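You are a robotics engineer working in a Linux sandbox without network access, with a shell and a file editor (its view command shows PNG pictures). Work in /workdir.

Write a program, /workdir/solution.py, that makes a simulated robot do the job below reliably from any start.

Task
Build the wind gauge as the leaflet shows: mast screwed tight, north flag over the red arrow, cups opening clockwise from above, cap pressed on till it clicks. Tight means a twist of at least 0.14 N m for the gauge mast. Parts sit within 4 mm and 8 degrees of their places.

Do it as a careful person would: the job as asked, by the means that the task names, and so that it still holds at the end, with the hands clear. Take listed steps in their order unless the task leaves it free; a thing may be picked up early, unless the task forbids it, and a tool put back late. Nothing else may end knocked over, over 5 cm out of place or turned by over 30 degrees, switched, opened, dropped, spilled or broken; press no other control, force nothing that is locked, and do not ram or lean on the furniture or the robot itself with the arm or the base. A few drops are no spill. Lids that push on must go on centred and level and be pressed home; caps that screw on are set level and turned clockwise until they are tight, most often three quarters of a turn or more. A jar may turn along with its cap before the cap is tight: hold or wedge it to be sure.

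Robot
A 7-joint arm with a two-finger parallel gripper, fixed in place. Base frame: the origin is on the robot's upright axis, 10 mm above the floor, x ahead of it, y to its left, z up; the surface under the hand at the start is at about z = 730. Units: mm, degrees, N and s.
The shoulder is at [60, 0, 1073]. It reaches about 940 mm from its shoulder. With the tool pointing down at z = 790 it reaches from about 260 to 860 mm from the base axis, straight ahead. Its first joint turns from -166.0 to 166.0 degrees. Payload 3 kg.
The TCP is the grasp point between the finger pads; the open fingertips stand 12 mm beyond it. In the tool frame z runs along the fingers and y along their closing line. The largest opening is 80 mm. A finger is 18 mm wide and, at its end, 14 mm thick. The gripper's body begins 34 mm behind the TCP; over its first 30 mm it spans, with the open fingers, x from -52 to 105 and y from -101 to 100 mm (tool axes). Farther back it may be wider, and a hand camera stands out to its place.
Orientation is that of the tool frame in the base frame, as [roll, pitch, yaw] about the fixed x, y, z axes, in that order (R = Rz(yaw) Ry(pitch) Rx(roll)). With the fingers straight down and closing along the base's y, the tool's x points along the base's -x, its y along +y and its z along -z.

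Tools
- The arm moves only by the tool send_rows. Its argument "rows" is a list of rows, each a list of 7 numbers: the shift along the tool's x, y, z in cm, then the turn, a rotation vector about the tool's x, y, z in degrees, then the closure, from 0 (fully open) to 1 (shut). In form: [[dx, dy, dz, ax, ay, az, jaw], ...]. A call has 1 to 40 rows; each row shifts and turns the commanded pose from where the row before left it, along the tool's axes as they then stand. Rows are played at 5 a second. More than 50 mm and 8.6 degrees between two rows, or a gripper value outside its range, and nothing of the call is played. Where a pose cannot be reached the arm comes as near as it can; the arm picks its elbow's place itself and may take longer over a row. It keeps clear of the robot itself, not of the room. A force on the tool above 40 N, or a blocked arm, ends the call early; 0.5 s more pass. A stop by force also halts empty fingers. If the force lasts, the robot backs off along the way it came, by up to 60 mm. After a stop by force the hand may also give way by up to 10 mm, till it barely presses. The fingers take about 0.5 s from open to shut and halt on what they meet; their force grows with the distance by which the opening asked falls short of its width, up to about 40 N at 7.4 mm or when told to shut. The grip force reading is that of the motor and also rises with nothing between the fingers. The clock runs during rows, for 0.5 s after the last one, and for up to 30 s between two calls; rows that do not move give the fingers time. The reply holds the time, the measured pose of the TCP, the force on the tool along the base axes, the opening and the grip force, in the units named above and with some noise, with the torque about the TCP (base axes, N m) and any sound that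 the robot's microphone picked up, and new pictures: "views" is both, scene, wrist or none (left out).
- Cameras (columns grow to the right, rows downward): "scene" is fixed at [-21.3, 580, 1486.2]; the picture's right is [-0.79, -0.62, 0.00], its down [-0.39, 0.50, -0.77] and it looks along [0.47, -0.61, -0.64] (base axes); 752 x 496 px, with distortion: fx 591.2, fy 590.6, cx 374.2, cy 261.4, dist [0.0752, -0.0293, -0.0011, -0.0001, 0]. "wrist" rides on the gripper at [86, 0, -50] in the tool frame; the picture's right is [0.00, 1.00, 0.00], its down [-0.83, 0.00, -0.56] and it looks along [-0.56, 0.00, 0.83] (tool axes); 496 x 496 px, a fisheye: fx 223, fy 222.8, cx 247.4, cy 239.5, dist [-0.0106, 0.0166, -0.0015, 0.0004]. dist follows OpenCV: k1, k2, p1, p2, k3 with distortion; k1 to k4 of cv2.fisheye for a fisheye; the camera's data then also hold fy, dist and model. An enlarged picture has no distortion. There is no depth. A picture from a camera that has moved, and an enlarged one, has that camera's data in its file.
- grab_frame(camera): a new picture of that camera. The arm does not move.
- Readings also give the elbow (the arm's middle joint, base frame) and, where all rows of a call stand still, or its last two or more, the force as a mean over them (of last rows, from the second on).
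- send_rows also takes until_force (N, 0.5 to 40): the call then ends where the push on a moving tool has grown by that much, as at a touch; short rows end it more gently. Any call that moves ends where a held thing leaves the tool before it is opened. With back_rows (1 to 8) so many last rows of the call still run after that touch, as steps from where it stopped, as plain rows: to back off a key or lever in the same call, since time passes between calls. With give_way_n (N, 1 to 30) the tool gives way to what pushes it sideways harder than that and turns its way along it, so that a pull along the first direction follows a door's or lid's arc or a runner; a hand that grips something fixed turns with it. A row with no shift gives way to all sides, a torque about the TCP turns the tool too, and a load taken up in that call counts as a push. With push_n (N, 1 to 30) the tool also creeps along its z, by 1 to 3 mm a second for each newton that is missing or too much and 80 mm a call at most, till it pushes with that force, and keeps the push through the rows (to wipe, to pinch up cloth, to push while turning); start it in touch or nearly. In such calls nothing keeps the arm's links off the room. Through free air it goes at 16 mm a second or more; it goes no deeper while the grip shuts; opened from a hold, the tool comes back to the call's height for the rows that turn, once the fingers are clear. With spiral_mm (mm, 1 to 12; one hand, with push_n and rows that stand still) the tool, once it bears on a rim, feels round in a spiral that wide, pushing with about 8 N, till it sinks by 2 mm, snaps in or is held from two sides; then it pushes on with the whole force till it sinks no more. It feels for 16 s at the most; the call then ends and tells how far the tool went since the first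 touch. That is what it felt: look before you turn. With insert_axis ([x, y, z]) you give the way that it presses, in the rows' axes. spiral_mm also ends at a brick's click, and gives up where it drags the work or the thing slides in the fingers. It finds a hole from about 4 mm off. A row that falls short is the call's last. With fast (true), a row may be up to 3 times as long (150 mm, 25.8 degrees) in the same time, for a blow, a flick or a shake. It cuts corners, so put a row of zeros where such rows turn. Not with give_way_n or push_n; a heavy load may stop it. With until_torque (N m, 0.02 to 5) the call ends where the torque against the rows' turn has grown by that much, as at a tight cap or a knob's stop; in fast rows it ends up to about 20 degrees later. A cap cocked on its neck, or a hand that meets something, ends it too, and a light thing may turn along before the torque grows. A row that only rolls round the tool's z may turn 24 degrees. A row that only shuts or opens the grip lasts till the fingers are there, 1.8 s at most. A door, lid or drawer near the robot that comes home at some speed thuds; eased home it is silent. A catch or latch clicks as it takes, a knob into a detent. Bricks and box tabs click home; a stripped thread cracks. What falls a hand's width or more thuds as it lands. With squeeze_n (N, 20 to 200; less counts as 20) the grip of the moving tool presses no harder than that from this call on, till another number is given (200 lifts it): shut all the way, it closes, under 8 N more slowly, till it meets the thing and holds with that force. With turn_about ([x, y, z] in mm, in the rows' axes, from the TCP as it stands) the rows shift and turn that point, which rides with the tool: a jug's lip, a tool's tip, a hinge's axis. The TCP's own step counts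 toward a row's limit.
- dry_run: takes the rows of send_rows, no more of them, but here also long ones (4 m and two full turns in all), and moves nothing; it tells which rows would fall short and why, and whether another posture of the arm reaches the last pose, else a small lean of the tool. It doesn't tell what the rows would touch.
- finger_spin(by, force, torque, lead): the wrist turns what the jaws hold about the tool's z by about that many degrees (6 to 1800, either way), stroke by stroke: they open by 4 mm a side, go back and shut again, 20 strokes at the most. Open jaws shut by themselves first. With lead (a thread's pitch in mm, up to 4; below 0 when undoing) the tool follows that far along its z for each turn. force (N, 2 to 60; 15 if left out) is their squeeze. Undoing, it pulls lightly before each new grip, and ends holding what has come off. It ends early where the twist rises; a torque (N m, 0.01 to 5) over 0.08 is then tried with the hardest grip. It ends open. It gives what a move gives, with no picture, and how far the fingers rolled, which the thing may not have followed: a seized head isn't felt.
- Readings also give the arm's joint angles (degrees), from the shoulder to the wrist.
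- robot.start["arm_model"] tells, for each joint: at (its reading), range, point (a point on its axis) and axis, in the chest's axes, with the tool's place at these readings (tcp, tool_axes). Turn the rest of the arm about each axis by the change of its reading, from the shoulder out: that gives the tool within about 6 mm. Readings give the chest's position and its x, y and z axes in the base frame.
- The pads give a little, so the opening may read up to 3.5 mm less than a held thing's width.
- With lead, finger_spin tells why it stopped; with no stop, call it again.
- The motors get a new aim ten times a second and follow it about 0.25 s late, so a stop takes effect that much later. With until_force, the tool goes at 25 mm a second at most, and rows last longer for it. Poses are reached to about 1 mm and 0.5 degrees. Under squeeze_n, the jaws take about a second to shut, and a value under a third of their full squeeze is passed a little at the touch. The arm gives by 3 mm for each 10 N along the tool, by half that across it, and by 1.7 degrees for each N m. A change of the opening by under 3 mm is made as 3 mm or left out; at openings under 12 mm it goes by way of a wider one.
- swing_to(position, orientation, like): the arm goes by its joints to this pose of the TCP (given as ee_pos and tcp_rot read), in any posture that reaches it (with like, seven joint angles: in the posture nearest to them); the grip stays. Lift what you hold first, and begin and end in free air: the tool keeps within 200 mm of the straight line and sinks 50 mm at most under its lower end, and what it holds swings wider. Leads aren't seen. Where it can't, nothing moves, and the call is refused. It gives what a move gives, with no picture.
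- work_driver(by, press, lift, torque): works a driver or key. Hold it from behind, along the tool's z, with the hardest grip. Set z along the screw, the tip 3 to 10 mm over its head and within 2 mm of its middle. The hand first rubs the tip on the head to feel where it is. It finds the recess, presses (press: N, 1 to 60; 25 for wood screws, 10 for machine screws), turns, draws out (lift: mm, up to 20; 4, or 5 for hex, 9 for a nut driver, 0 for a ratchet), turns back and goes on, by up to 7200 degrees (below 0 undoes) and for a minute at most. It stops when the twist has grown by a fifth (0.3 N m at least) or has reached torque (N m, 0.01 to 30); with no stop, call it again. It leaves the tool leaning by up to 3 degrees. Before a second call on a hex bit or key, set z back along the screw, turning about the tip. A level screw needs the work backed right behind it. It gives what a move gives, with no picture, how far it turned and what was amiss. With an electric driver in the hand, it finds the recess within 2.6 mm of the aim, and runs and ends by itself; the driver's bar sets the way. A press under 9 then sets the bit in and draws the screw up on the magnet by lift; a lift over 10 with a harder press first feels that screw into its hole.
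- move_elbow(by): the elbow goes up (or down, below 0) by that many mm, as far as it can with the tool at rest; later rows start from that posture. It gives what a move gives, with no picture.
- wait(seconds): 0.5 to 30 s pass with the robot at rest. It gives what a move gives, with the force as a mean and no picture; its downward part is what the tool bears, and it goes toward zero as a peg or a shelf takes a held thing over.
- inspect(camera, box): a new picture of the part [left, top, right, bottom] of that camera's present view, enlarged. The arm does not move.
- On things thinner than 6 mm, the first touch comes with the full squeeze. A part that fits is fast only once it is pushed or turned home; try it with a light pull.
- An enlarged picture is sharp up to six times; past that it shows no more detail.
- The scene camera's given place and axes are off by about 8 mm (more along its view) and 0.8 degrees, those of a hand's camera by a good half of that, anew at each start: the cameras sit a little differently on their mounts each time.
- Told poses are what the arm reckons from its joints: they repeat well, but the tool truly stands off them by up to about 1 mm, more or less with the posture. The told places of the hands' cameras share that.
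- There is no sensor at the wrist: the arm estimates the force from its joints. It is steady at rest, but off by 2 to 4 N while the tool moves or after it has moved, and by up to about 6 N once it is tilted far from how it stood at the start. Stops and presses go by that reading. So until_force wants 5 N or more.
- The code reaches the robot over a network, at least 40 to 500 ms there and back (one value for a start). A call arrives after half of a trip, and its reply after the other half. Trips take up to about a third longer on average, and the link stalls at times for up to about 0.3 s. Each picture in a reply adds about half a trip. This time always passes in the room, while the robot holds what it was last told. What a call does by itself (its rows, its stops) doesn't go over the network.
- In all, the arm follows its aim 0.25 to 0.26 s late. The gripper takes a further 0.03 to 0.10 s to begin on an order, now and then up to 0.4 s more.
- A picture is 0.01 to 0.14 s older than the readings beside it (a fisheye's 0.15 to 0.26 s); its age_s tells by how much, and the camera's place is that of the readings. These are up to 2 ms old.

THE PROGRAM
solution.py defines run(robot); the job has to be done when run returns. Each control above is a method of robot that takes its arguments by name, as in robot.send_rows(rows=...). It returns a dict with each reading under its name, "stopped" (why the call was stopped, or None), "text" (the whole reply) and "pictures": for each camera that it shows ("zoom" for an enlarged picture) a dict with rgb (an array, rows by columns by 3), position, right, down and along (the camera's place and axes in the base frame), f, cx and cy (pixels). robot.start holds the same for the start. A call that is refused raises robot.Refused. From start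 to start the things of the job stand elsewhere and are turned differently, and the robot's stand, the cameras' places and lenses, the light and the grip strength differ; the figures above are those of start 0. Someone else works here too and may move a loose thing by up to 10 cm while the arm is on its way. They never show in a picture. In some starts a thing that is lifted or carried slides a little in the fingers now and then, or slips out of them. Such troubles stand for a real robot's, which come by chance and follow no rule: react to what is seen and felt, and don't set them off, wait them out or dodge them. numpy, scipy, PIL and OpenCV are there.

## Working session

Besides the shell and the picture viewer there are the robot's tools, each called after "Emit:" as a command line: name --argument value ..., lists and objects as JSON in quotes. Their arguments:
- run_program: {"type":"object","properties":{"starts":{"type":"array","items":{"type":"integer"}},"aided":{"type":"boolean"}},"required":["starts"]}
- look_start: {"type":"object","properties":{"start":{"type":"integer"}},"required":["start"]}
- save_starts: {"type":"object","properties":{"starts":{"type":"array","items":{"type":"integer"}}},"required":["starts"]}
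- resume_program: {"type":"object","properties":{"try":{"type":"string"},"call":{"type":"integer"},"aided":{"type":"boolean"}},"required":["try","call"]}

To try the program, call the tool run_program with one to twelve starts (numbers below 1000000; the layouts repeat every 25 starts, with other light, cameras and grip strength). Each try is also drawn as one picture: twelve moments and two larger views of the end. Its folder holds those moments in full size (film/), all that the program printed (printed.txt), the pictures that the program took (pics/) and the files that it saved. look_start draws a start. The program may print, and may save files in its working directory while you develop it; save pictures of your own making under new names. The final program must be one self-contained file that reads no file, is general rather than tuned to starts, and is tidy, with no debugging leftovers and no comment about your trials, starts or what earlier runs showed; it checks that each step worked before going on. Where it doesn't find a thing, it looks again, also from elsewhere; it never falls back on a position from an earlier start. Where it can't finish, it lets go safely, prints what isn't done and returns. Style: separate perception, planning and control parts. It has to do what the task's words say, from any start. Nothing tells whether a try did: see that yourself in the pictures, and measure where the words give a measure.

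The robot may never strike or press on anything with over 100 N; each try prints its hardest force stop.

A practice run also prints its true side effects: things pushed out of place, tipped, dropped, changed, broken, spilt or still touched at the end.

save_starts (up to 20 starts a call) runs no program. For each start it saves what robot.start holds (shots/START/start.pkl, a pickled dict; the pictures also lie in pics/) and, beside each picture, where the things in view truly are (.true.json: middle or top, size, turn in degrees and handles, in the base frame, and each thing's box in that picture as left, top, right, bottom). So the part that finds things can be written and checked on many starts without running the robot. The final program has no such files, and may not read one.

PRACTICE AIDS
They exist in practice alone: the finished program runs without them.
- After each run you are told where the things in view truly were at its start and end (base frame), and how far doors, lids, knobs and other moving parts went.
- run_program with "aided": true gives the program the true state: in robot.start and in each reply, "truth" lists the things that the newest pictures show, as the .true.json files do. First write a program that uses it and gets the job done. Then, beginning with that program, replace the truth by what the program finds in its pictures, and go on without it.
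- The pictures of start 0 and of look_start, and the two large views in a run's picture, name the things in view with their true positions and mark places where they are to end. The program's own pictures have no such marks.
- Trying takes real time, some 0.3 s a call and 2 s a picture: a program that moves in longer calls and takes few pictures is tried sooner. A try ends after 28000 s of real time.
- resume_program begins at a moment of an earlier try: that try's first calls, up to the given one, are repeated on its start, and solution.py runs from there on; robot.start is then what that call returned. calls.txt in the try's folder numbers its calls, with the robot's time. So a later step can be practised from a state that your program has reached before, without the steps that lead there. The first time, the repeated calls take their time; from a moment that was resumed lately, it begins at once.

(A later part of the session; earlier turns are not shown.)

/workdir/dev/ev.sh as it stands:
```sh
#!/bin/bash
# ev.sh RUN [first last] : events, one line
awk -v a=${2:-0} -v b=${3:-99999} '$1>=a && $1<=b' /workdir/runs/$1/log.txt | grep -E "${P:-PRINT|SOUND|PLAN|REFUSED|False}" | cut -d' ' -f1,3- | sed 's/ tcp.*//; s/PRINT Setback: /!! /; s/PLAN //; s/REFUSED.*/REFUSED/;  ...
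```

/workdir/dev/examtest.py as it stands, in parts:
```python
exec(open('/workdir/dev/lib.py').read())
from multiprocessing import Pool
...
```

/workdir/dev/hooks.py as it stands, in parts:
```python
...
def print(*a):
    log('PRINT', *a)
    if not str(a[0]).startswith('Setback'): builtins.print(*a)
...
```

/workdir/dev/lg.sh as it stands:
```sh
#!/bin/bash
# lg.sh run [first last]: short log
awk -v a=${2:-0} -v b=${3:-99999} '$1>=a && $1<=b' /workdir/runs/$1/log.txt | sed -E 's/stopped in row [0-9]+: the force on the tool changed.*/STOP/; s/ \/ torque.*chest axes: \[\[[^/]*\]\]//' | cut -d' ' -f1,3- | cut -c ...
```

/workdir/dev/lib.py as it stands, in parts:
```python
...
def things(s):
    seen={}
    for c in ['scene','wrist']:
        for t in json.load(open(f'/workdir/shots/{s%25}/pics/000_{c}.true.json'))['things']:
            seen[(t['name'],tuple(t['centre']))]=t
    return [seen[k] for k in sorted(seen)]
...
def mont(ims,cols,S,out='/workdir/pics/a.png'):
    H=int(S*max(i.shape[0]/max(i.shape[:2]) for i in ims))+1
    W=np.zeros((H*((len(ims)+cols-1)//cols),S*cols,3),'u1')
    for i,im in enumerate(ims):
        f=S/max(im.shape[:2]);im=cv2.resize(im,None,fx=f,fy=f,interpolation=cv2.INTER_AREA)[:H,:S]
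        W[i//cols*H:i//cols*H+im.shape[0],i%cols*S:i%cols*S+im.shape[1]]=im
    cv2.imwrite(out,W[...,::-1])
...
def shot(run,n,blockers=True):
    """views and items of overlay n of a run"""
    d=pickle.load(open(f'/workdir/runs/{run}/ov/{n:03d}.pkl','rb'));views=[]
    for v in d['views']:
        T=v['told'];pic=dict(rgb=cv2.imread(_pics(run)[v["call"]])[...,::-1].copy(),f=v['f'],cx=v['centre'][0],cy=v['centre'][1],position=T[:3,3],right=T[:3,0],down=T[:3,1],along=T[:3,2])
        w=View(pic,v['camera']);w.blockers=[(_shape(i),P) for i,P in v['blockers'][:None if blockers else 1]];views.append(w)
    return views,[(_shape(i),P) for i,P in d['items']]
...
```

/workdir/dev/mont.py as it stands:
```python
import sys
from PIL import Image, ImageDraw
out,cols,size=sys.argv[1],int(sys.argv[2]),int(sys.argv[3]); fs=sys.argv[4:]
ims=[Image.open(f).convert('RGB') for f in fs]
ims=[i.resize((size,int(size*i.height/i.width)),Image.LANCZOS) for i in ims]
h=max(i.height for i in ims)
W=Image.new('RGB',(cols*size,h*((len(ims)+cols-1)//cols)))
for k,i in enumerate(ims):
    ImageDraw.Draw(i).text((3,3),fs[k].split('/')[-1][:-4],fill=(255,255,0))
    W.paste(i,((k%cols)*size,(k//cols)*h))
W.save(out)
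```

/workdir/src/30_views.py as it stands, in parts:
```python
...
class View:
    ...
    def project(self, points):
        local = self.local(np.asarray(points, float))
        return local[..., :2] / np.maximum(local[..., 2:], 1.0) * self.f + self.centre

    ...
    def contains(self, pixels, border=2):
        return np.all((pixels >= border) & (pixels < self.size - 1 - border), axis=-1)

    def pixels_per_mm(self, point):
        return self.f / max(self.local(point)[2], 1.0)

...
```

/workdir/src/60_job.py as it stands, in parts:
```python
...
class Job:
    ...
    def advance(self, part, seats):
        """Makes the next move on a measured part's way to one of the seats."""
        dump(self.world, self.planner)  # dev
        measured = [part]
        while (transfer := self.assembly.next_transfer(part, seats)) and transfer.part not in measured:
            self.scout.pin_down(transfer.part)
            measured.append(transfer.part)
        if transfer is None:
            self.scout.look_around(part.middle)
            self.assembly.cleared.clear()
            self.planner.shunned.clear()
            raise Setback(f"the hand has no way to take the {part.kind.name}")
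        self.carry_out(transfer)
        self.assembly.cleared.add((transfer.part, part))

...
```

Emit:
run_program --starts '[51,52,53,57,61,62,65,66,68,69,70,73]'

```text
start 51: the program ran to its end; ended at 2352 s after 1331 calls; force stops 0; side effects: none; picture: runs/027_start51/film.png
truly, at the start (base frame, mm): compass cross middle [212.0, 746.0, 748.0], turned -106.0 degrees; north flag middle [677.0, 130.0, 746.0], turned 19.0 degrees; east flag middle [418.0, 373.0, 746.0], turned -155.0 degrees; south flag middle [584.0, 35.0, 746.0], turned -127.0 degrees; west flag middle [625.0, 170.0, 746.0], turned -71.0 degrees; brass bearing middle [339.0, 375.0, 746.0], turned -106.0 degrees; vane boom middle [167.0, 580.0, 750.0], turned -48.0 degrees; spacer sleeve middle [313.0, 425.0, 770.0], turned 19.0 degrees; three-armed rotor middle [393.0, 602.0, 750.0], turned -48.0 degrees; vane tail middle [530.0, 177.0, 772.0], turned -48.0 degrees; vane pointer middle [605.0, 93.0, 769.0], turned -48.0 degrees; wind cup middle [652.0, 382.0, 752.0], turned 48.0 degrees; wind cup middle [702.0, 208.0, 752.0], turned -67.0 degrees; wind cup middle [808.0, 205.0, 752.0], turned -4.0 degrees; gauge mast middle [437.0, 272.0, 823.0], turned -48.0 degrees; mast cap middle [399.0, 259.0, 751.0], turned -119.0 degrees
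truly, at the end (base frame, mm): compass cross middle [482.0, 447.0, 798.0], turned -139.0 degrees; north flag middle [532.0, 390.0, 818.0], turned 131.0 degrees; east flag middle [426.0, 398.0, 818.0], turned 41.0 degrees; south flag middle [434.0, 504.0, 818.0], turned -49.0 degrees; west flag middle [539.0, 496.0, 818.0], turned 41.0 degrees; brass bearing middle [482.0, 447.0, 858.0], turned 36.0 degrees; vane boom middle [482.0, 447.0, 872.0], turned -48.0 degrees; spacer sleeve middle [482.0, 447.0, 910.0], turned -116.0 degrees; three-armed rotor middle [494.0, 460.0, 948.0], turned -43.0 degrees; vane tail middle [541.0, 382.0, 894.0], turned -48.0 degrees; vane pointer middle [428.0, 506.0, 891.0], turned 133.0 degrees; wind cup middle [414.0, 459.0, 980.0], turned 167.0 degrees; wind cup middle [505.0, 381.0, 980.0], turned -73.0 degrees; wind cup middle [529.0, 499.0, 980.0], turned 47.0 degrees; gauge mast middle [482.0, 447.0, 887.0], turned 62.0 degrees; mast cap middle [482.0, 447.0, 969.0], turned 10.0 degrees
The wind gauge is built.

start 52: the program ran to its end; ended at 3193 s after 1481 calls; force stops 0; side effects: none; picture: runs/027_start52/film.png
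truly, at the start (base frame, mm): compass cross middle [152.0, 759.0, 754.0], turned -22.0 degrees; north flag middle [868.0, 338.0, 758.0], turned 140.0 degrees; east flag middle [569.0, 422.0, 753.0], turned -128.0 degrees; south flag middle [780.0, 285.0, 753.0], turned 145.0 degrees; west flag middle [645.0, 278.0, 753.0], turned -178.0 degrees; brass bearing middle [299.0, 437.0, 752.0], turned -147.0 degrees; vane boom middle [142.0, 599.0, 756.0], turned -39.0 degrees; spacer sleeve middle [504.0, 620.0, 776.0], turned -150.0 degrees; three-armed rotor middle [362.0, 656.0, 756.0], turned -39.0 degrees; vane tail middle [565.0, 258.0, 779.0], turned -39.0 degrees; vane pointer middle [652.0, 188.0, 776.0], turned -39.0 degrees; wind cup middle [476.0, 275.0, 758.0], turned 54.0 degrees; wind cup middle [698.0, 411.0, 758.0], turned 163.0 degrees; wind cup middle [801.0, 173.0, 749.0], turned 139.0 degrees; gauge mast middle [458.0, 338.0, 829.0], turned -39.0 degrees; mast cap middle [395.0, 356.0, 757.0], turned 175.0 degrees
truly, at the end (base frame, mm): compass cross middle [474.0, 518.0, 804.0], turned 51.0 degrees; north flag middle [653.0, 374.0, 764.0], turned 143.0 degrees; east flag middle [352.0, 397.0, 753.0], turned 0.0 degrees; south flag middle [650.0, 448.0, 775.0], turned 141.0 degrees; west flag middle [212.0, 639.0, 753.0], turned 0.0 degrees; brass bearing middle [299.0, 437.0, 752.0], turned -147.0 degrees; vane boom middle [142.0, 599.0, 756.0], turned -39.0 degrees; spacer sleeve middle [228.0, 498.0, 776.0], turned -144.0 degrees; three-armed rotor middle [362.0, 656.0, 756.0], turned -39.0 degrees; wind cup middle [698.0, 411.0, 758.0], turned 163.0 degrees; wind cup middle [801.0, 173.0, 749.0], turned 139.0 degrees; gauge mast middle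 [474.0, 518.0, 893.0], turned -96.0 degrees; mast cap middle [394.0, 356.0, 757.0], turned 175.0 degrees
Not done: north flag, west flag, east flag, south flag, brass bearing, vane boom, vane pointer, vane tail, spacer sleeve, three-armed rotor, wind cup, wind cup, wind cup, mast cap.

start 53: the program ran to its end; ended at 2864 s after 1437 calls; force stops 0; side effects: none; picture: runs/027_start53/film.png
truly, at the start (base frame, mm): compass cross middle [274.0, 810.0, 762.0], turned -104.0 degrees; north flag middle [679.0, 209.0, 760.0], turned -82.0 degrees; east flag middle [711.0, 543.0, 751.0], turned -56.0 degrees; south flag middle [709.0, 329.0, 760.0], turned 135.0 degrees; west flag middle [609.0, 207.0, 760.0], turned -131.0 degrees; brass bearing middle [295.0, 469.0, 760.0], turned -23.0 degrees; vane boom middle [175.0, 636.0, 764.0], turned -57.0 degrees; spacer sleeve middle [464.0, 422.0, 784.0], turned 35.0 degrees; three-armed rotor middle [430.0, 673.0, 764.0], turned -48.0 degrees; vane tail middle [564.0, 247.0, 787.0], turned -48.0 degrees; vane pointer middle [639.0, 163.0, 784.0], turned -48.0 degrees; wind cup middle [389.0, 440.0, 766.0], turned 167.0 degrees; wind cup middle [581.0, 143.0, 766.0], turned -27.0 degrees; wind cup middle [842.0, 271.0, 770.0], turned 177.0 degrees; gauge mast middle [472.0, 343.0, 837.0], turned -48.0 degrees; mast cap middle [247.0, 541.0, 765.0], turned -25.0 degrees
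truly, at the end (base frame, mm): compass cross middle [520.0, 520.0, 812.0], turned 40.0 degrees; north flag middle [568.0, 462.0, 833.0], turned 130.0 degrees; east flag middle [463.0, 471.0, 833.0], turned -141.0 degrees; south flag middle [472.0, 577.0, 833.0], turned -50.0 degrees; west flag middle [577.0, 568.0, 833.0], turned -140.0 degrees; brass bearing middle [520.0, 520.0, 872.0], turned 45.0 degrees; vane boom middle [520.0, 520.0, 886.0], turned -49.0 degrees; spacer sleeve middle [520.0, 520.0, 924.0], turned 75.0 degrees; three-armed rotor middle [503.0, 524.0, 962.0], turned 75.0 degrees; vane tail middle [578.0, 453.0, 909.0], turned -49.0 degrees; vane pointer middle [467.0, 580.0, 906.0], turned 131.0 degrees; wind cup middle [539.0, 452.0, 994.0], turned -75.0 degrees; wind cup middle [569.0, 570.0, 994.0], turned 46.0 degrees; wind cup middle [451.0, 535.0, 994.0], turned 165.0 degrees; gauge mast middle [520.0, 519.0, 901.0], turned 54.0 degrees; mast cap middle [520.0, 519.0, 983.0], turned -45.0 degrees
The wind gauge is built.

start 57: the program ran to its end; ended at 3183 s after 1408 calls; force stops 0; side effects: none; picture: runs/027_start57/film.png
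truly, at the start (base frame, mm): compass cross middle [382.0, 661.0, 763.0], turned -6.0 degrees; north flag middle [947.0, 116.0, 782.0], turned -35.0 degrees; east flag middle [525.0, 268.0, 762.0], turned 14.0 degrees; south flag middle [583.0, 73.0, 761.0], turned -46.0 degrees; west flag middle [804.0, 241.0, 762.0], turned -37.0 degrees; brass bearing middle [379.0, 375.0, 761.0], turned -13.0 degrees; vane boom middle [225.0, 580.0, 765.0], turned 120.0 degrees; spacer sleeve middle [624.0, 285.0, 785.0], turned 74.0 degrees; three-armed rotor middle [506.0, 543.0, 765.0], turned -51.0 degrees; vane tail middle [621.0, 111.0, 788.0], turned -51.0 degrees; vane pointer middle [692.0, 24.0, 785.0], turned -51.0 degrees; wind cup middle [816.0, 337.0, 764.0], turned -58.0 degrees; wind cup middle [666.0, -18.0, 767.0], turned -77.0 degrees; wind cup middle [898.0, 76.0, 767.0], turned -74.0 degrees; gauge mast middle [533.0, 211.0, 838.0], turned -51.0 degrees; mast cap middle [452.0, 256.0, 766.0], turned 52.0 degrees
truly, at the end (base frame, mm): compass cross middle [589.0, 383.0, 813.0], turned -52.0 degrees; east flag middle [295.0, 441.0, 761.0], turned 104.0 degrees; south flag middle [792.0, 58.0, 784.0], turned -52.0 degrees; west flag middle [648.0, 429.0, 834.0], turned 37.0 degrees; brass bearing middle [379.0, 375.0, 761.0], turned -13.0 degrees; vane boom middle [225.0, 580.0, 765.0], turned 120.0 degrees; spacer sleeve middle [624.0, 284.0, 785.0], turned 74.0 degrees; three-armed rotor middle [467.0, 581.0, 765.0], turned -51.0 degrees; wind cup middle [326.0, 532.0, 767.0], turned 150.0 degrees; wind cup middle [316.0, 452.0, 771.0], turned 49.0 degrees; gauge mast middle [588.0, 383.0, 902.0], turned -21.0 degrees; checked dish towel middle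 [545.0, 898.0, 768.0], its own corners [[635.0, 788.0, 748.0], [532.0, 839.0, 748.0], [526.0, 1001.0, 748.0], [609.0, 943.0, 749.0]], 20% lying open
Not done: east flag, south flag, brass bearing, vane boom, vane pointer, vane tail, spacer sleeve, three-armed rotor, wind cup, wind cup, wind cup, mast cap.

start 61: the program ran to its end; ended at 2489 s after 1383 calls; force stops 0; side effects: none; picture: runs/027_start61/film.png
truly, at the start (base frame, mm): compass cross middle [190.0, 634.0, 749.0], turned 140.0 degrees; north flag middle [660.0, -17.0, 747.0], turned 152.0 degrees; east flag middle [537.0, 515.0, 759.0], turned 136.0 degrees; south flag middle [677.0, 72.0, 747.0], turned 19.0 degrees; west flag middle [607.0, 111.0, 747.0], turned 24.0 degrees; brass bearing middle [334.0, 296.0, 747.0], turned 60.0 degrees; vane boom middle [112.0, 476.0, 751.0], turned 131.0 degrees; spacer sleeve middle [387.0, 349.0, 771.0], turned 146.0 degrees; three-armed rotor middle [335.0, 484.0, 751.0], turned 150.0 degrees; vane tail middle [547.0, 120.0, 773.0], turned -44.0 degrees; vane pointer middle [627.0, 42.0, 770.0], turned -44.0 degrees; wind cup middle [649.0, 302.0, 783.0], turned -44.0 degrees; wind cup middle [512.0, 69.0, 753.0], turned 9.0 degrees; wind cup middle [778.0, 100.0, 753.0], turned -55.0 degrees; gauge mast middle [448.0, 209.0, 824.0], turned -44.0 degrees; mast cap middle [383.0, 275.0, 752.0], turned 68.0 degrees
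truly, at the end (base frame, mm): compass cross middle [480.0, 387.0, 799.0], turned -135.0 degrees; north flag middle [533.0, 334.0, 819.0], turned -45.0 degrees; east flag middle [427.0, 334.0, 819.0], turned -135.0 degrees; south flag middle [428.0, 441.0, 819.0], turned 135.0 degrees; west flag middle [533.0, 441.0, 819.0], turned 45.0 degrees; brass bearing middle [481.0, 388.0, 859.0], turned 55.0 degrees; vane boom middle [480.0, 388.0, 873.0], turned 135.0 degrees; spacer sleeve middle [481.0, 387.0, 911.0], turned -179.0 degrees; three-armed rotor middle [486.0, 371.0, 949.0], turned -160.0 degrees; vane tail middle [543.0, 326.0, 895.0], turned -45.0 degrees; vane pointer middle [423.0, 444.0, 892.0], turned 136.0 degrees; wind cup middle [411.0, 398.0, 981.0], turned 170.0 degrees; wind cup middle [507.0, 323.0, 981.0], turned -70.0 degrees; wind cup middle [524.0, 442.0, 981.0], turned 50.0 degrees; gauge mast middle [480.0, 387.0, 888.0], turned -144.0 degrees; mast cap middle [480.0, 387.0, 970.0], turned 25.0 degrees
The wind gauge is built.

start 62: the program ran to its end; ended at 2414 s after 1323 calls; force stops 0; side effects: none; picture: runs/027_start62/film.png
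truly, at the start (base frame, mm): compass cross middle [245.0, 758.0, 747.0], turned 94.0 degrees; north flag middle [766.0, 191.0, 746.0], turned 49.0 degrees; east flag middle [581.0, 385.0, 746.0], turned 116.0 degrees; south flag middle [713.0, 341.0, 746.0], turned -110.0 degrees; west flag middle [604.0, 174.0, 746.0], turned -90.0 degrees; brass bearing middle [360.0, 437.0, 745.0], turned 17.0 degrees; vane boom middle [110.0, 630.0, 749.0], turned 144.0 degrees; spacer sleeve middle [437.0, 399.0, 769.0], turned 127.0 degrees; three-armed rotor middle [412.0, 641.0, 749.0], turned -41.0 degrees; vane tail middle [603.0, 237.0, 772.0], turned -41.0 degrees; vane pointer middle [688.0, 164.0, 769.0], turned -41.0 degrees; wind cup middle [547.0, 221.0, 751.0], turned -46.0 degrees; wind cup middle [675.0, 245.0, 751.0], turned 154.0 degrees; wind cup middle [754.0, 107.0, 751.0], turned -62.0 degrees; gauge mast middle [499.0, 320.0, 822.0], turned -41.0 degrees; mast cap middle [401.0, 362.0, 750.0], turned -145.0 degrees
truly, at the end (base frame, mm): compass cross middle [523.0, 501.0, 797.0], turned 47.0 degrees; north flag middle [578.0, 450.0, 818.0], turned -43.0 degrees; east flag middle [472.0, 446.0, 818.0], turned 48.0 degrees; south flag middle [468.0, 552.0, 818.0], turned 137.0 degrees; west flag middle [574.0, 557.0, 818.0], turned 47.0 degrees; brass bearing middle [523.0, 501.0, 857.0], turned -108.0 degrees; vane boom middle [523.0, 501.0, 871.0], turned 139.0 degrees; spacer sleeve middle [523.0, 501.0, 909.0], turned -108.0 degrees; three-armed rotor middle [528.0, 485.0, 947.0], turned -161.0 degrees; vane tail middle [589.0, 444.0, 894.0], turned -41.0 degrees; vane pointer middle [462.0, 553.0, 891.0], turned 140.0 degrees; wind cup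 middle [568.0, 555.0, 979.0], turned 49.0 degrees; wind cup middle [547.0, 435.0, 979.0], turned -71.0 degrees; wind cup middle [454.0, 511.0, 979.0], turned 169.0 degrees; gauge mast middle [523.0, 501.0, 886.0], turned 156.0 degrees; mast cap middle [523.0, 501.0, 969.0], turned -147.0 degrees
The wind gauge is built.

start 65: the program ran to its end; ended at 2993 s after 1578 calls; force stops 0; side effects: none; picture: runs/027_start65/film.png
truly, at the start (base frame, mm): compass cross middle [150.0, 824.0, 752.0], turned 11.0 degrees; north flag middle [746.0, 346.0, 750.0], turned 125.0 degrees; east flag middle [351.0, 454.0, 750.0], turned 49.0 degrees; south flag middle [689.0, 212.0, 750.0], turned 140.0 degrees; west flag middle [686.0, 265.0, 750.0], turned 96.0 degrees; brass bearing middle [241.0, 557.0, 750.0], turned 15.0 degrees; vane boom middle [114.0, 586.0, 754.0], turned 126.0 degrees; spacer sleeve middle [452.0, 402.0, 774.0], turned -58.0 degrees; three-armed rotor middle [361.0, 660.0, 754.0], turned -39.0 degrees; vane tail middle [565.0, 263.0, 777.0], turned -39.0 degrees; vane pointer middle [653.0, 193.0, 773.0], turned -39.0 degrees; wind cup middle [466.0, 276.0, 756.0], turned -127.0 degrees; wind cup middle [645.0, 108.0, 755.0], turned 0.0 degrees; wind cup middle [720.0, 129.0, 756.0], turned -42.0 degrees; gauge mast middle [458.0, 342.0, 827.0], turned -39.0 degrees; mast cap middle [255.0, 500.0, 755.0], turned 83.0 degrees
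truly, at the end (base frame, mm): compass cross middle [475.0, 523.0, 802.0], turned 140.0 degrees; north flag middle [533.0, 474.0, 822.0], turned 140.0 degrees; east flag middle [427.0, 466.0, 822.0], turned 49.0 degrees; south flag middle [418.0, 571.0, 822.0], turned -40.0 degrees; west flag middle [524.0, 580.0, 822.0], turned 50.0 degrees; brass bearing middle [475.0, 522.0, 862.0], turned 79.0 degrees; vane boom middle [475.0, 522.0, 876.0], turned 141.0 degrees; spacer sleeve middle [475.0, 522.0, 914.0], turned -92.0 degrees; three-armed rotor middle [482.0, 507.0, 952.0], turned -157.0 degrees; vane tail middle [543.0, 467.0, 899.0], turned -39.0 degrees; vane pointer middle [414.0, 573.0, 895.0], turned 141.0 degrees; wind cup middle [516.0, 580.0, 984.0], turned 53.0 degrees; wind cup middle [503.0, 458.0, 984.0], turned -66.0 degrees; wind cup middle [406.0, 529.0, 984.0], turned 172.0 degrees; gauge mast middle [475.0, 522.0, 891.0], turned -21.0 degrees; mast cap middle [475.0, 522.0, 973.0], turned -168.0 degrees
The wind gauge is built.

start 66: the program ran to its end; ended at 2700 s after 1392 calls; force stops 0; side effects: none; picture: runs/027_start66/film.png
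truly, at the start (base frame, mm): compass cross middle [203.0, 691.0, 750.0], turned 3.0 degrees; north flag middle [793.0, 186.0, 748.0], turned 119.0 degrees; east flag middle [510.0, 301.0, 748.0], turned -167.0 degrees; south flag middle [770.0, 269.0, 748.0], turned 50.0 degrees; west flag middle [643.0, 48.0, 748.0], turned 162.0 degrees; brass bearing middle [183.0, 434.0, 748.0], turned -167.0 degrees; vane boom middle [56.0, 594.0, 752.0], turned 143.0 degrees; spacer sleeve middle [434.0, 317.0, 772.0], turned 122.0 degrees; three-armed rotor middle [345.0, 594.0, 752.0], turned -42.0 degrees; vane tail middle [527.0, 186.0, 774.0], turned -42.0 degrees; vane pointer middle [611.0, 111.0, 771.0], turned -42.0 degrees; wind cup middle [656.0, 358.0, 754.0], turned 128.0 degrees; wind cup middle [548.0, 97.0, 754.0], turned 127.0 degrees; wind cup middle [705.0, 78.0, 754.0], turned -178.0 degrees; gauge mast middle [425.0, 271.0, 825.0], turned -42.0 degrees; mast cap middle [279.0, 532.0, 753.0], turned -117.0 degrees
truly, at the end (base frame, mm): compass cross middle [450.0, 451.0, 800.0], turned -134.0 degrees; north flag middle [505.0, 399.0, 820.0], turned -44.0 degrees; east flag middle [399.0, 396.0, 820.0], turned 46.0 degrees; south flag middle [396.0, 503.0, 820.0], turned -44.0 degrees; west flag middle [502.0, 505.0, 820.0], turned 46.0 degrees; brass bearing middle [451.0, 451.0, 860.0], turned 164.0 degrees; vane boom middle [450.0, 451.0, 874.0], turned 138.0 degrees; spacer sleeve middle [450.0, 451.0, 912.0], turned -133.0 degrees; three-armed rotor middle [460.0, 464.0, 950.0], turned -38.0 degrees; vane tail middle [516.0, 393.0, 896.0], turned -42.0 degrees; vane pointer middle [390.0, 504.0, 893.0], turned 138.0 degrees; wind cup middle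 [477.0, 386.0, 982.0], turned -68.0 degrees; wind cup middle [491.0, 508.0, 982.0], turned 51.0 degrees; wind cup middle [380.0, 460.0, 982.0], turned 172.0 degrees; gauge mast middle [450.0, 451.0, 889.0], turned 142.0 degrees; mast cap middle [450.0, 451.0, 971.0], turned -136.0 degrees
The wind gauge is built.

start 68: the program ran to its end; ended at 2430 s after 1424 calls; force stops 0; side effects: none; picture: runs/027_start68/film.png
truly, at the start (base frame, mm): compass cross middle [139.0, 685.0, 757.0], turned -170.0 degrees; north flag middle [713.0, 205.0, 755.0], turned 124.0 degrees; east flag middle [301.0, 459.0, 755.0], turned 58.0 degrees; south flag middle [646.0, 200.0, 755.0], turned -92.0 degrees; west flag middle [673.0, 93.0, 755.0], turned -148.0 degrees; brass bearing middle [354.0, 286.0, 755.0], turned 74.0 degrees; vane boom middle [94.0, 491.0, 759.0], turned -55.0 degrees; spacer sleeve middle [344.0, 352.0, 779.0], turned -135.0 degrees; three-armed rotor middle [333.0, 553.0, 759.0], turned -41.0 degrees; vane tail middle [522.0, 148.0, 781.0], turned -41.0 degrees; vane pointer middle [607.0, 75.0, 778.0], turned -41.0 degrees; wind cup middle [646.0, 342.0, 761.0], turned 48.0 degrees; wind cup middle [604.0, 122.0, 761.0], turned 56.0 degrees; wind cup middle [686.0, 27.0, 761.0], turned -102.0 degrees; gauge mast middle [418.0, 231.0, 832.0], turned -41.0 degrees; mast cap middle [206.0, 408.0, 760.0], turned -119.0 degrees
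truly, at the end (base frame, mm): compass cross middle [441.0, 411.0, 807.0], turned 138.0 degrees; north flag middle [496.0, 361.0, 827.0], turned -42.0 degrees; east flag middle [390.0, 355.0, 827.0], turned 48.0 degrees; south flag middle [385.0, 461.0, 827.0], turned 138.0 degrees; west flag middle [490.0, 467.0, 827.0], turned 48.0 degrees; brass bearing middle [441.0, 411.0, 867.0], turned -156.0 degrees; vane boom middle [441.0, 411.0, 881.0], turned 140.0 degrees; spacer sleeve middle [441.0, 411.0, 919.0], turned -19.0 degrees; three-armed rotor middle [447.0, 395.0, 957.0], turned -160.0 degrees; vane tail middle [507.0, 354.0, 903.0], turned -40.0 degrees; vane pointer middle [379.0, 463.0, 900.0], turned 140.0 degrees; wind cup middle [467.0, 345.0, 989.0], turned -70.0 degrees; wind cup middle [372.0, 421.0, 989.0], turned 170.0 degrees; wind cup middle [485.0, 465.0, 989.0], turned 50.0 degrees; gauge mast middle [441.0, 411.0, 896.0], turned 38.0 degrees; mast cap middle [441.0, 411.0, 978.0], turned -174.0 degrees
The wind gauge is built.

start 69: the program ran to its end; ended at 4992 s after 1757 calls; force stops 0; side effects: none; picture: runs/027_start69/film.png
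truly, at the start (base frame, mm): compass cross middle [150.0, 717.0, 757.0], turned 4.0 degrees; north flag middle [540.0, 222.0, 755.0], turned 159.0 degrees; east flag middle [581.0, 453.0, 755.0], turned 22.0 degrees; south flag middle [800.0, 256.0, 767.0], turned -169.0 degrees; west flag middle [610.0, 109.0, 755.0], turned -115.0 degrees; brass bearing middle [132.0, 456.0, 755.0], turned -127.0 degrees; vane boom middle [31.0, 575.0, 759.0], turned -68.0 degrees; spacer sleeve middle [286.0, 434.0, 779.0], turned 10.0 degrees; three-armed rotor middle [293.0, 623.0, 759.0], turned -41.0 degrees; vane tail middle [483.0, 219.0, 781.0], turned -41.0 degrees; vane pointer middle [568.0, 146.0, 778.0], turned -41.0 degrees; wind cup middle [554.0, 361.0, 761.0], turned -151.0 degrees; wind cup middle [719.0, 177.0, 761.0], turned -35.0 degrees; wind cup middle [651.0, 357.0, 761.0], turned -78.0 degrees; gauge mast middle [379.0, 302.0, 832.0], turned -41.0 degrees; mast cap middle [347.0, 330.0, 760.0], turned 47.0 degrees
truly, at the end (base frame, mm): compass cross middle [401.0, 479.0, 807.0], turned -42.0 degrees; north flag middle [457.0, 430.0, 827.0], turned -42.0 degrees; east flag middle [352.0, 423.0, 827.0], turned 48.0 degrees; south flag middle [800.0, 256.0, 767.0], turned -169.0 degrees; west flag middle [451.0, 536.0, 827.0], turned 48.0 degrees; brass bearing middle [132.0, 456.0, 755.0], turned -127.0 degrees; vane boom middle [31.0, 575.0, 759.0], turned -68.0 degrees; spacer sleeve middle [286.0, 434.0, 779.0], turned 10.0 degrees; three-armed rotor middle [293.0, 623.0, 759.0], turned -41.0 degrees; vane tail middle [483.0, 218.0, 781.0], turned -41.0 degrees; vane pointer middle [568.0, 145.0, 778.0], turned -41.0 degrees; wind cup middle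 [554.0, 361.0, 761.0], turned -151.0 degrees; wind cup middle [719.0, 177.0, 761.0], turned -35.0 degrees; wind cup middle [651.0, 357.0, 761.0], turned -78.0 degrees; gauge mast middle [401.0, 479.0, 896.0], turned -18.0 degrees; mast cap middle [347.0, 330.0, 760.0], turned 47.0 degrees
Not done: south flag, brass bearing, vane boom, vane pointer, vane tail, spacer sleeve, three-armed rotor, wind cup, wind cup, wind cup, mast cap.

start 70: the program ran to its end; ended at 2661 s after 1516 calls; force stops 0; side effects: none; picture: runs/027_start70/film.png
truly, at the start (base frame, mm): compass cross middle [282.0, 823.0, 766.0], turned -126.0 degrees; north flag middle [663.0, 57.0, 764.0], turned -147.0 degrees; east flag middle [584.0, 381.0, 764.0], turned 132.0 degrees; south flag middle [679.0, 162.0, 764.0], turned 20.0 degrees; west flag middle [842.0, 262.0, 764.0], turned 85.0 degrees; brass bearing middle [307.0, 468.0, 764.0], turned -164.0 degrees; vane boom middle [217.0, 597.0, 768.0], turned -154.0 degrees; spacer sleeve middle [561.0, 267.0, 788.0], turned -46.0 degrees; three-armed rotor middle [467.0, 631.0, 768.0], turned -49.0 degrees; vane tail middle [600.0, 204.0, 790.0], turned -49.0 degrees; vane pointer middle [674.0, 120.0, 787.0], turned -49.0 degrees; wind cup middle [737.0, 390.0, 772.0], turned -76.0 degrees; wind cup middle [652.0, 219.0, 770.0], turned -106.0 degrees; wind cup middle [737.0, 62.0, 770.0], turned -66.0 degrees; gauge mast middle [509.0, 300.0, 841.0], turned -49.0 degrees; mast cap middle [453.0, 361.0, 769.0], turned 73.0 degrees
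truly, at the end (base frame, mm): compass cross middle [557.0, 475.0, 816.0], turned -140.0 degrees; north flag middle [606.0, 418.0, 836.0], turned 131.0 degrees; east flag middle [500.0, 426.0, 836.0], turned 40.0 degrees; south flag middle [509.0, 532.0, 836.0], turned -50.0 degrees; west flag middle [615.0, 524.0, 836.0], turned -140.0 degrees; brass bearing middle [557.0, 475.0, 876.0], turned -79.0 degrees; vane boom middle [557.0, 475.0, 890.0], turned 131.0 degrees; spacer sleeve middle [558.0, 475.0, 928.0], turned 87.0 degrees; three-armed rotor middle [563.0, 459.0, 966.0], turned -161.0 degrees; vane tail middle [615.0, 409.0, 912.0], turned -49.0 degrees; vane pointer middle [505.0, 536.0, 909.0], turned 131.0 degrees; wind cup middle [581.0, 409.0, 998.0], turned -73.0 degrees; wind cup middle [488.0, 487.0, 998.0], turned 169.0 degrees; wind cup middle [603.0, 529.0, 998.0], turned 49.0 degrees; gauge mast middle [557.0, 475.0, 905.0], turned 7.0 degrees; mast cap middle [557.0, 475.0, 987.0], turned 24.0 degrees
The wind gauge is built.

start 73: the program ran to its end; ended at 2439 s after 1369 calls; force stops 0; side effects: none; picture: runs/027_start73/film.png
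truly, at the start (base frame, mm): compass cross middle [270.0, 680.0, 758.0], turned -3.0 degrees; north flag middle [681.0, -58.0, 757.0], turned 47.0 degrees; east flag middle [642.0, 313.0, 757.0], turned -41.0 degrees; south flag middle [801.0, -7.0, 757.0], turned 129.0 degrees; west flag middle [773.0, 221.0, 757.0], turned -52.0 degrees; brass bearing middle [347.0, 352.0, 756.0], turned 169.0 degrees; vane boom middle [187.0, 517.0, 760.0], turned -59.0 degrees; spacer sleeve middle [502.0, 432.0, 780.0], turned 32.0 degrees; three-armed rotor middle [430.0, 553.0, 760.0], turned 40.0 degrees; vane tail middle [619.0, 89.0, 783.0], turned -46.0 degrees; vane pointer middle [697.0, 9.0, 780.0], turned -46.0 degrees; wind cup middle [453.0, 229.0, 762.0], turned -32.0 degrees; wind cup middle [939.0, 70.0, 753.0], turned -64.0 degrees; wind cup middle [702.0, 100.0, 762.0], turned -118.0 degrees; gauge mast middle [523.0, 181.0, 833.0], turned -46.0 degrees; mast cap middle [366.0, 286.0, 761.0], turned -174.0 degrees
truly, at the end (base frame, mm): compass cross middle [561.0, 358.0, 808.0], turned 134.0 degrees; north flag middle [614.0, 304.0, 829.0], turned -46.0 degrees; east flag middle [508.0, 306.0, 829.0], turned 44.0 degrees; south flag middle [509.0, 412.0, 829.0], turned 134.0 degrees; west flag middle [616.0, 410.0, 829.0], turned 44.0 degrees; brass bearing middle [561.0, 358.0, 868.0], turned 100.0 degrees; vane boom middle [561.0, 358.0, 882.0], turned 135.0 degrees; spacer sleeve middle [561.0, 358.0, 920.0], turned -17.0 degrees; three-armed rotor middle [574.0, 370.0, 958.0], turned -45.0 degrees; vane tail middle [624.0, 296.0, 905.0], turned -45.0 degrees; vane pointer middle [505.0, 415.0, 902.0], turned 135.0 degrees; wind cup middle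 [580.0, 290.0, 990.0], turned -74.0 degrees; wind cup middle [609.0, 409.0, 990.0], turned 45.0 degrees; wind cup middle [494.0, 375.0, 990.0], turned 164.0 degrees; gauge mast middle [562.0, 358.0, 897.0], turned -46.0 degrees; mast cap middle [562.0, 358.0, 980.0], turned -162.0 degrees
The wind gauge is built.
```

```bash
cd /workdir && for s in 52 57 69; do echo == $s; dev/ev.sh 027_start$s | sed 's/the hand has no way to take the/NOWAY/g'; done; for s in 51 53 61 62 65 66 68 70 73; do echo -n "$s: "; P='Setback' dev/ev.sh 027_start$s; done
```

```text
== 52
106 west flag -> park h2 c4.5 +40>+40;121 !! the hand met something on its way in.;131 west flag -> park h0 c1.8 +0>+0;155 east flag -> park h0 c2.0 +5>+4;169 SOUND ['heard: thud'];169 !! a swing was stopped.;184 east flag -> park h0 c2.3 +10>+2;198 !! the hand met something on its way in.;208 east flag -> park h0 c1.8 +0>+0;232 sleeve -> park h4 c1.2 +0>+0;256 cross -> base h1 c1.1 +0>+0;304 mast -> base h3 c1.2 +0>+0;323 SOUND ['heard: thud'];323 !! a swing was stopped.;332 mast -> base h4 c1.2 +0>+0;452 south flag -> cross h0 c5.6 -20>+80;496 south flag -> holder h1 c0.8 -5>-4;543 north flag -> park h2 c12.0 -25>+3;552 !! the jaws missed the north flag.;568 north flag -> park R c5.6 +36>+36;596 north flag -> cross h1 c0.8 +0>+52;745 !! the north flag is nowhere to be seen.;1481 PRINT Not done: north flag, west flag, east flag, south flag, bearing, boom, pointer,;
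== 57
85 east flag -> park h3 c3.9 -5>-4;94 !! the jaws missed the east flag.;101 east flag -> park R c4.9 -11>-11;132 cup -> park h7 c2.7 +20>+29;157 cross -> base h0 c1.2 +0>+0;205 mast -> base h3 c1.2 +0>+0;314 south flag -> holder h0 c5.1 +80>-27;335 SOUND ['heard: thud'];335 !! a swing was stopped.;344 south flag -> park h0 c7.7 +0>+0;351 !! the fingers met something above the south flag.;358 south flag -> park h0 c8.5 +15>+14;383 south flag -> cross h0 c5.5 -20>+79;429 south flag -> holder h1 c0.8 -5>-5;491 north flag -> park R c7.1 +44>+44;505 !! the jaws missed the north flag.;524 cup -> park h7 c1.9 -20>-19;539 !! the hand met something on its way in.;553 north flag -> cross h0 c9.0 +35>-65;597 north flag -> cross h1 c0.8 -5>-4;666 west flag -> park h0 c4.9 -5>-4;679 SOUND ['heard: thud'];679 !! a swing was stopped.;697 west flag -> cross h0 c4.8 -20>+80;820 !! the east flag is nowhere to be seen.;1408 PRINT Not done: east flag, south flag, bearing, boom, pointer, tail, sleeve, rotor, c;
== 69
100 east flag -> park R c5.1 -3>-3;135 cross -> base h1 c1.1 +0>+0;184 mast -> base h7 c1.2 +0>+0;332 !! the south flag is nowhere to be seen.;932 north flag -> cross h0 c5.4 +49>-50;981 west flag -> park h0 c4.6 +0>+0;1006 west flag -> cross h0 c2.4 -19>+79;1055 east flag -> cross h0 c2.5 -20>+80;1139 !! the south flag is nowhere to be seen.;1757 PRINT Not done: south flag, bearing, boom, pointer, tail, sleeve, rotor, cup, wind cu;
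51: 
53: 1024 !! the arm has no way to a pose.;
61: 1003 !! the arm has no way to a pose.;
62: 113 !! a swing was stopped.;
65: 505 !! a swing was stopped.;719 !! the boom has not come up with the hand.;1143 !! the cup doesn't find its way in.;
66: 56 !! the fingers met something above the east flag.;1046 !! the cup is no longer where it lay.;
68: 449 !! the fingers met something above the west flag.;948 !! the sleeve is no longer where it lay.;
70: 1129 !! the cup is no longer where it lay.;
73: 656 !! the bearing is no longer where it lay.;
```

```bash
cd /workdir && dev/lg.sh 027_start69 20 335 | grep -E "south|#[0-9]+ stock" | cut -c1-100; echo; dev/lg.sh 027_start52 590 750 | grep -vE "stock [^n]|align|down" | cut -c1-120; echo;  dev/lg.sh 027_start57 95 820 | grep -E "east|#[0-9]+ stock" | cut -c1-100
```

```text
43 stock south flag 0.45 [829 351 753 -25 3 161]
43 #3 stock
49 #4 examine south flag 0.19
52 stock south flag 0.28 [822 356 763 -3 -21 -30]
52 #5 stock
67 stock south flag 0.46 [804 356 748 -4 3 175]
67 #6 stock
73 #7 examine south flag 0.20
88 stock south flag 0.38 [728 356 783 30 136 36]
88 #8 stock
94 #9 examine south flag 0.14
304 stock south flag 0.30 [845 384 754 99 -19 -16]
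304 #31 stock
310 #32 examine south flag 0.17
325 stock south flag 0.33 [701 412 768 64 85 55]
325 #33 stock
332 #34 examine south flag 0.29
332 PRINT Setback: the south flag is nowhere to be seen.

596 #75 examine north flag 0.68
596 PLAN north flag -> compass cross h1 c0.8 +0>+52 tcp[2.4 0 31.8]
602 #76 measure compass cross 0.93 [-0.1 -0.6 -0 -0.3 0.4 -0.3]
607 #77 hover north flag 0.79 [0.8 -0.3 -1.1 -0 0 0.1]
610 shut 1.50 1.60 [1.1 -0.4 -0.3 0 -0.2 -0.3]
613 #78 held north flag 0.74 [-0.9 -0.1 6.7 0.1 -20.3 -0.2] 1.50
620 #79 held north flag 0.68 [-0.1 0.4 -0.3 0.1 0.6 -0.2] 1.50
620 #80 carrier compass cross 0.75 [-0.1 0.3 0 -0 -0 0.1]
623 enter [0.7 -0.4 -4.2] [1.4 0 -3.3] STOP
626 #81 held north flag 0.68 [-0 -0 -0 0.1 -0 0.1] 1.50
626 #82 carrier compass cross 0.73 [0.2 0.1 -0 -0 -0 0]
629 enter [-0.2 0.3 -3.8] [1.3 -1 -2.7] STOP
632 #83 held north flag 0.65 [-0 -0 -0 0 0 0.1] 1.50
632 #84 carrier compass cross 0.76 [-0.2 0.1 0 0 -0 0]
635 enter [0.6 -0.2 -4.2] [1.3 -1.2 -3.4] STOP
638 #85 held north flag 0.68 [-0 0.3 -0 -0 -0 -0.1] 1.50
638 #86 carrier compass cross 0.73 [0.1 0 0 -0 -0 0]
641 enter [0.4 -0.6 -4.3] [0.8 0.8 -2] STOP
644 #87 held north flag 0.64 [0 -0.2 0 0.1 0 0.1] 1.50
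644 #88 carrier compass cross 0.76 [-0.2 -0.1 0 -0 -0 0]
647 enter [0 0.3 -4.1] [1 -0.1 -1.7] STOP
650 #89 held north flag 0.65 [0 -0.1 0 -0 0 0.1] 1.50
650 #90 carrier compass cross 0.77 [0.1 -0.1 0 0 0 -0]
653 enter [0.2 0.1 -4] [0.5 -0.8 -2.4] STOP
656 #91 held north flag 0.66 [-0 -0.3 -0 0.1 0 0.1] 1.50
656 #92 carrier compass cross 0.77 [0.2 -0.1 -0 -0 -0 0]
659 enter [0.1 -0.1 -4.8] [0.9 -0.4 -2.3] STOP
666 home [9.8 -7.8 -4.6] [12.1 -14.9 22] None
676 #93 measure compass cross 0.95 [-0.6 -0.3 0.4 0.1 0 0.4]
682 #94 measure north flag 0.06 [-0.1 0.2 0.1 0 -0 0]
688 #95 measure north flag 0.07 [-0.3 -0.5 0.1 -0 -0 0]
694 #96 examine north flag 0.21
697 stock north flag 0.55 [638 386 760 51 -18 137]
697 #97 stock
703 #98 examine north flag 0.33
718 stock north flag 0.34 [667 361 752 -12 -17 -44]
718 #99 stock
724 #100 examine north flag 0.32
739 stock north flag 0.49 [510 520 769 100 -7 -5]
739 #101 stock
745 #102 examine north flag 0.30
745 PRINT Setback: the north flag is nowhere to be seen.

101 #9 examine east flag 0.85
101 PLAN east flag -> park R c4.9 -11>-11 tcp[-3.7 8.1 8.2]
106 #10 hover east flag 0.75 [0.2 0 0.2 -0 -0.1 0]
485 stock east flag 0.33 [1037 -24 769 12 -33 -138]
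485 #57 stock
691 #87 stock
769 #100 examine east flag 0.14
772 stock east flag 0.46 [996 -67 769 2 -2 38]
772 #101 stock
778 #102 examine east flag 0.23
793 stock east flag 0.32 [853 -169 769 12 -30 -137]
793 #103 stock
799 #104 examine east flag 0.13
814 stock east flag 0.32 [929 169 785 48 116 39]
814 #105 stock
820 #106 examine east flag 0.18
820 PRINT Setback: the east flag is nowhere to be seen.
```

```bash
cd /workdir && python3 dev/mont.py pics/a.png 3 490 runs/027_start69/ov/003_0.jpg runs/027_start69/ov/008_0.jpg runs/027_start69/ov/004_0.jpg runs/027_start52/ov/078_0.jpg runs/027_start52/ov/079_0.jpg runs/027_start52/ov/098_0.jpg; dev/lg.sh 027_start57 101 135 | cut -c1-100;  dev/lg.sh 027_start57 470 492 | cut -c1-100;  dev/lg.sh 027_start57 679 700 | cut -c1-100
```

```text
101 #9 examine east flag 0.85
101 PLAN east flag -> park R c4.9 -11>-11 tcp[-3.7 8.1 8.2]
106 #10 hover east flag 0.75 [0.2 0 0.2 -0 -0.1 0]
109 step 42.90 43.00 [-0.5 -0.5 1.3]
110 step 38.90 39.00 [-0.5 -0.3 1.2]
111 step 34.90 34.90 [-0.3 -0.9 1.2]
112 step 30.90 31.00 [-0.3 -1 0.9]
113 step 26.90 27.00 [-0.4 -1 1]
114 step 22.90 22.60 [-0.1 -0.9 1.1]
115 step 18.90 18.80 [-0.1 -1 1.1]
116 step 14.90 14.70 [-0.1 -0.9 1.1]
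117 shut 1.60 37.18 [0.5 0.1 0.2 -0 -0.1 -0.1]
132 #11 examine wind cup 0.79
132 PLAN wind cup -> park h7 c2.7 +20>+29 tcp[-0.4 -4.6 36.6]
470 #56 measure south flag 0.84 [0.3 -0 0.1 0.2 0 0.4]
485 stock vane boom 0.90 [225 581 755 -0 -0 120]
485 stock three-armed rotor 0.78 [493 532 756 0 -0 38]
485 stock vane tail 0.74 [607 129 769 1 3 -52]
485 stock vane pointer 0.58 [683 35 768 1 -2 -50]
485 stock wind cup 0.68 [340 556 768 -30 -110 110]
485 stock wind cup 0.75 [692 -12 766 75 -60 -60]
485 stock wind cup 0.68 [925 82 764 76 -57 -57]
485 stock north flag 0.34 [948 131 763 14 -22 147]
485 stock east flag 0.33 [1037 -24 769 12 -33 -138]
485 stock south flag 0.30 [904 270 769 88 -25 -10]
485 stock west flag 0.77 [797 230 763 39 116 98]
485 stock spacer sleeve 0.71 [625 285 756 0 -0 -21]
485 stock mast cap 0.87 [452 256 756 0 0 37]
485 stock brass bearing 0.88 [379 376 756 0 0 30]
485 #57 stock
491 #58 examine north flag 0.82
491 PLAN north flag -> park R c7.1 +44>+44 tcp[2.1 1.4 12.2]
679 SOUND ['heard: thud']
679 PRINT Setback: a swing was stopped.
688 #86 examine west flag 0.01
691 stock south flag 0.00 None
691 stock west flag 0.88 [550 537 765 75 80 67]
691 #87 stock
697 #88 examine west flag 0.82
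697 PLAN west flag -> compass cross h0 c4.8 -20>+80 tcp[0 10.2 17.2]
```

View /workdir/pics/a.png

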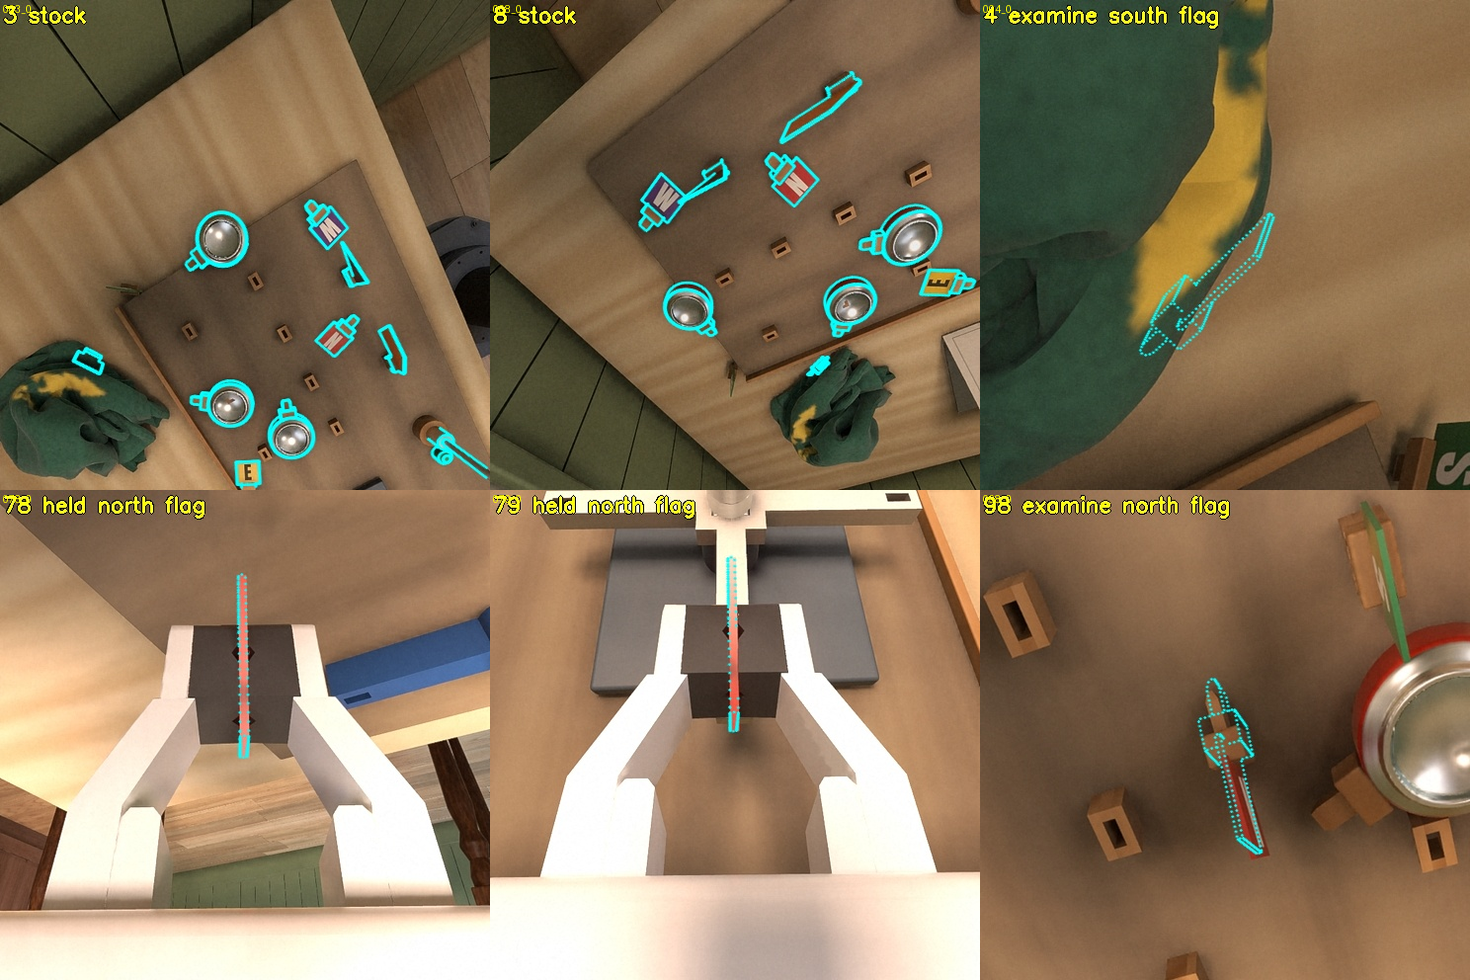

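```bash
cd /workdir && cat > /tmp/t.py <<'EOF'
exec(open('/workdir/dev/lib.py').read())
def crops(run,pt,lo,hi,n):
    out=[]
    for k in range(lo,hi):
        try: V,_=shot(run,k)
        except FileNotFoundError: break
        for v in V:
            p=v.project(pt)
            if v.contains(p,10):
                r=int(45*v.pixels_per_mm(np.array(pt,float)));im=cv2.getRectSubPix(v.rgb,(2*r,2*r),tuple(map(float,p)))
                im=cv2.resize(im,(240,240),interpolation=cv2.INTER_CUBIC);cv2.putText(im,str(k),(3,20),0,.6,(255,255,0),2)
                out.append((v.eye,im))
    keep=[]
    for e,im in out:
        if all(np.linalg.norm(e-f)>60 for f,_ in keep): keep.append((e,im))
    return ([im for _,im in keep]+[np.zeros((240,240,3),'u1')]*n)[:n]
mont(crops('027_start69',(800,256,767),3,60,6)+crops('027_start52',(653,374,764),96,103,6)+crops('027_start57',(295,441,761),57,58,3)+crops('027_start57',(295,441,761),100,106,3)+crops('027_start57',(947,116,782),58,59,2)+crops('027_start52',(868,338,758),68,72,2)+crops('027_start61',(537,515,759),4,100,2),6,240)
for s in (19,7,2,11): print([(t['name'],t['centre'],t['size']) for t in things(s) if 'flag' in t['name'] and t['size'][2]>14])
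EOF
python3 /tmp/t.py
```

```text
[('east flag', [581.0, 453.0, 756.0], [32.0, 12.0, 53.0]), ('north flag', [540.0, 222.0, 756.0], [32.0, 12.0, 53.0]), ('south flag', [800.0, 256.0, 768.0], [32.0, 12.0, 53.0]), ('west flag', [610.0, 109.0, 756.0], [32.0, 12.0, 53.0])]
[('east flag', [525.0, 268.0, 761.0], [32.0, 12.0, 53.0]), ('north flag', [947.0, 116.0, 782.0], [32.0, 12.0, 53.0]), ('south flag', [583.0, 72.0, 761.0], [32.0, 12.0, 53.0]), ('west flag', [805.0, 241.0, 761.0], [32.0, 12.0, 53.0])]
[('east flag', [569.0, 422.0, 750.0], [32.0, 12.0, 53.0]), ('north flag', [868.0, 338.0, 755.0], [32.0, 12.0, 53.0]), ('south flag', [780.0, 285.0, 750.0], [32.0, 12.0, 53.0]), ('west flag', [645.0, 278.0, 750.0], [32.0, 12.0, 53.0])]
[('east flag', [537.0, 515.0, 771.0], [32.0, 12.0, 53.0]), ('north flag', [660.0, -17.0, 759.0], [32.0, 12.0, 53.0]), ('south flag', [677.0, 72.0, 759.0], [32.0, 12.0, 53.0]), ('west flag', [607.0, 111.0, 759.0], [32.0, 12.0, 53.0])]
```

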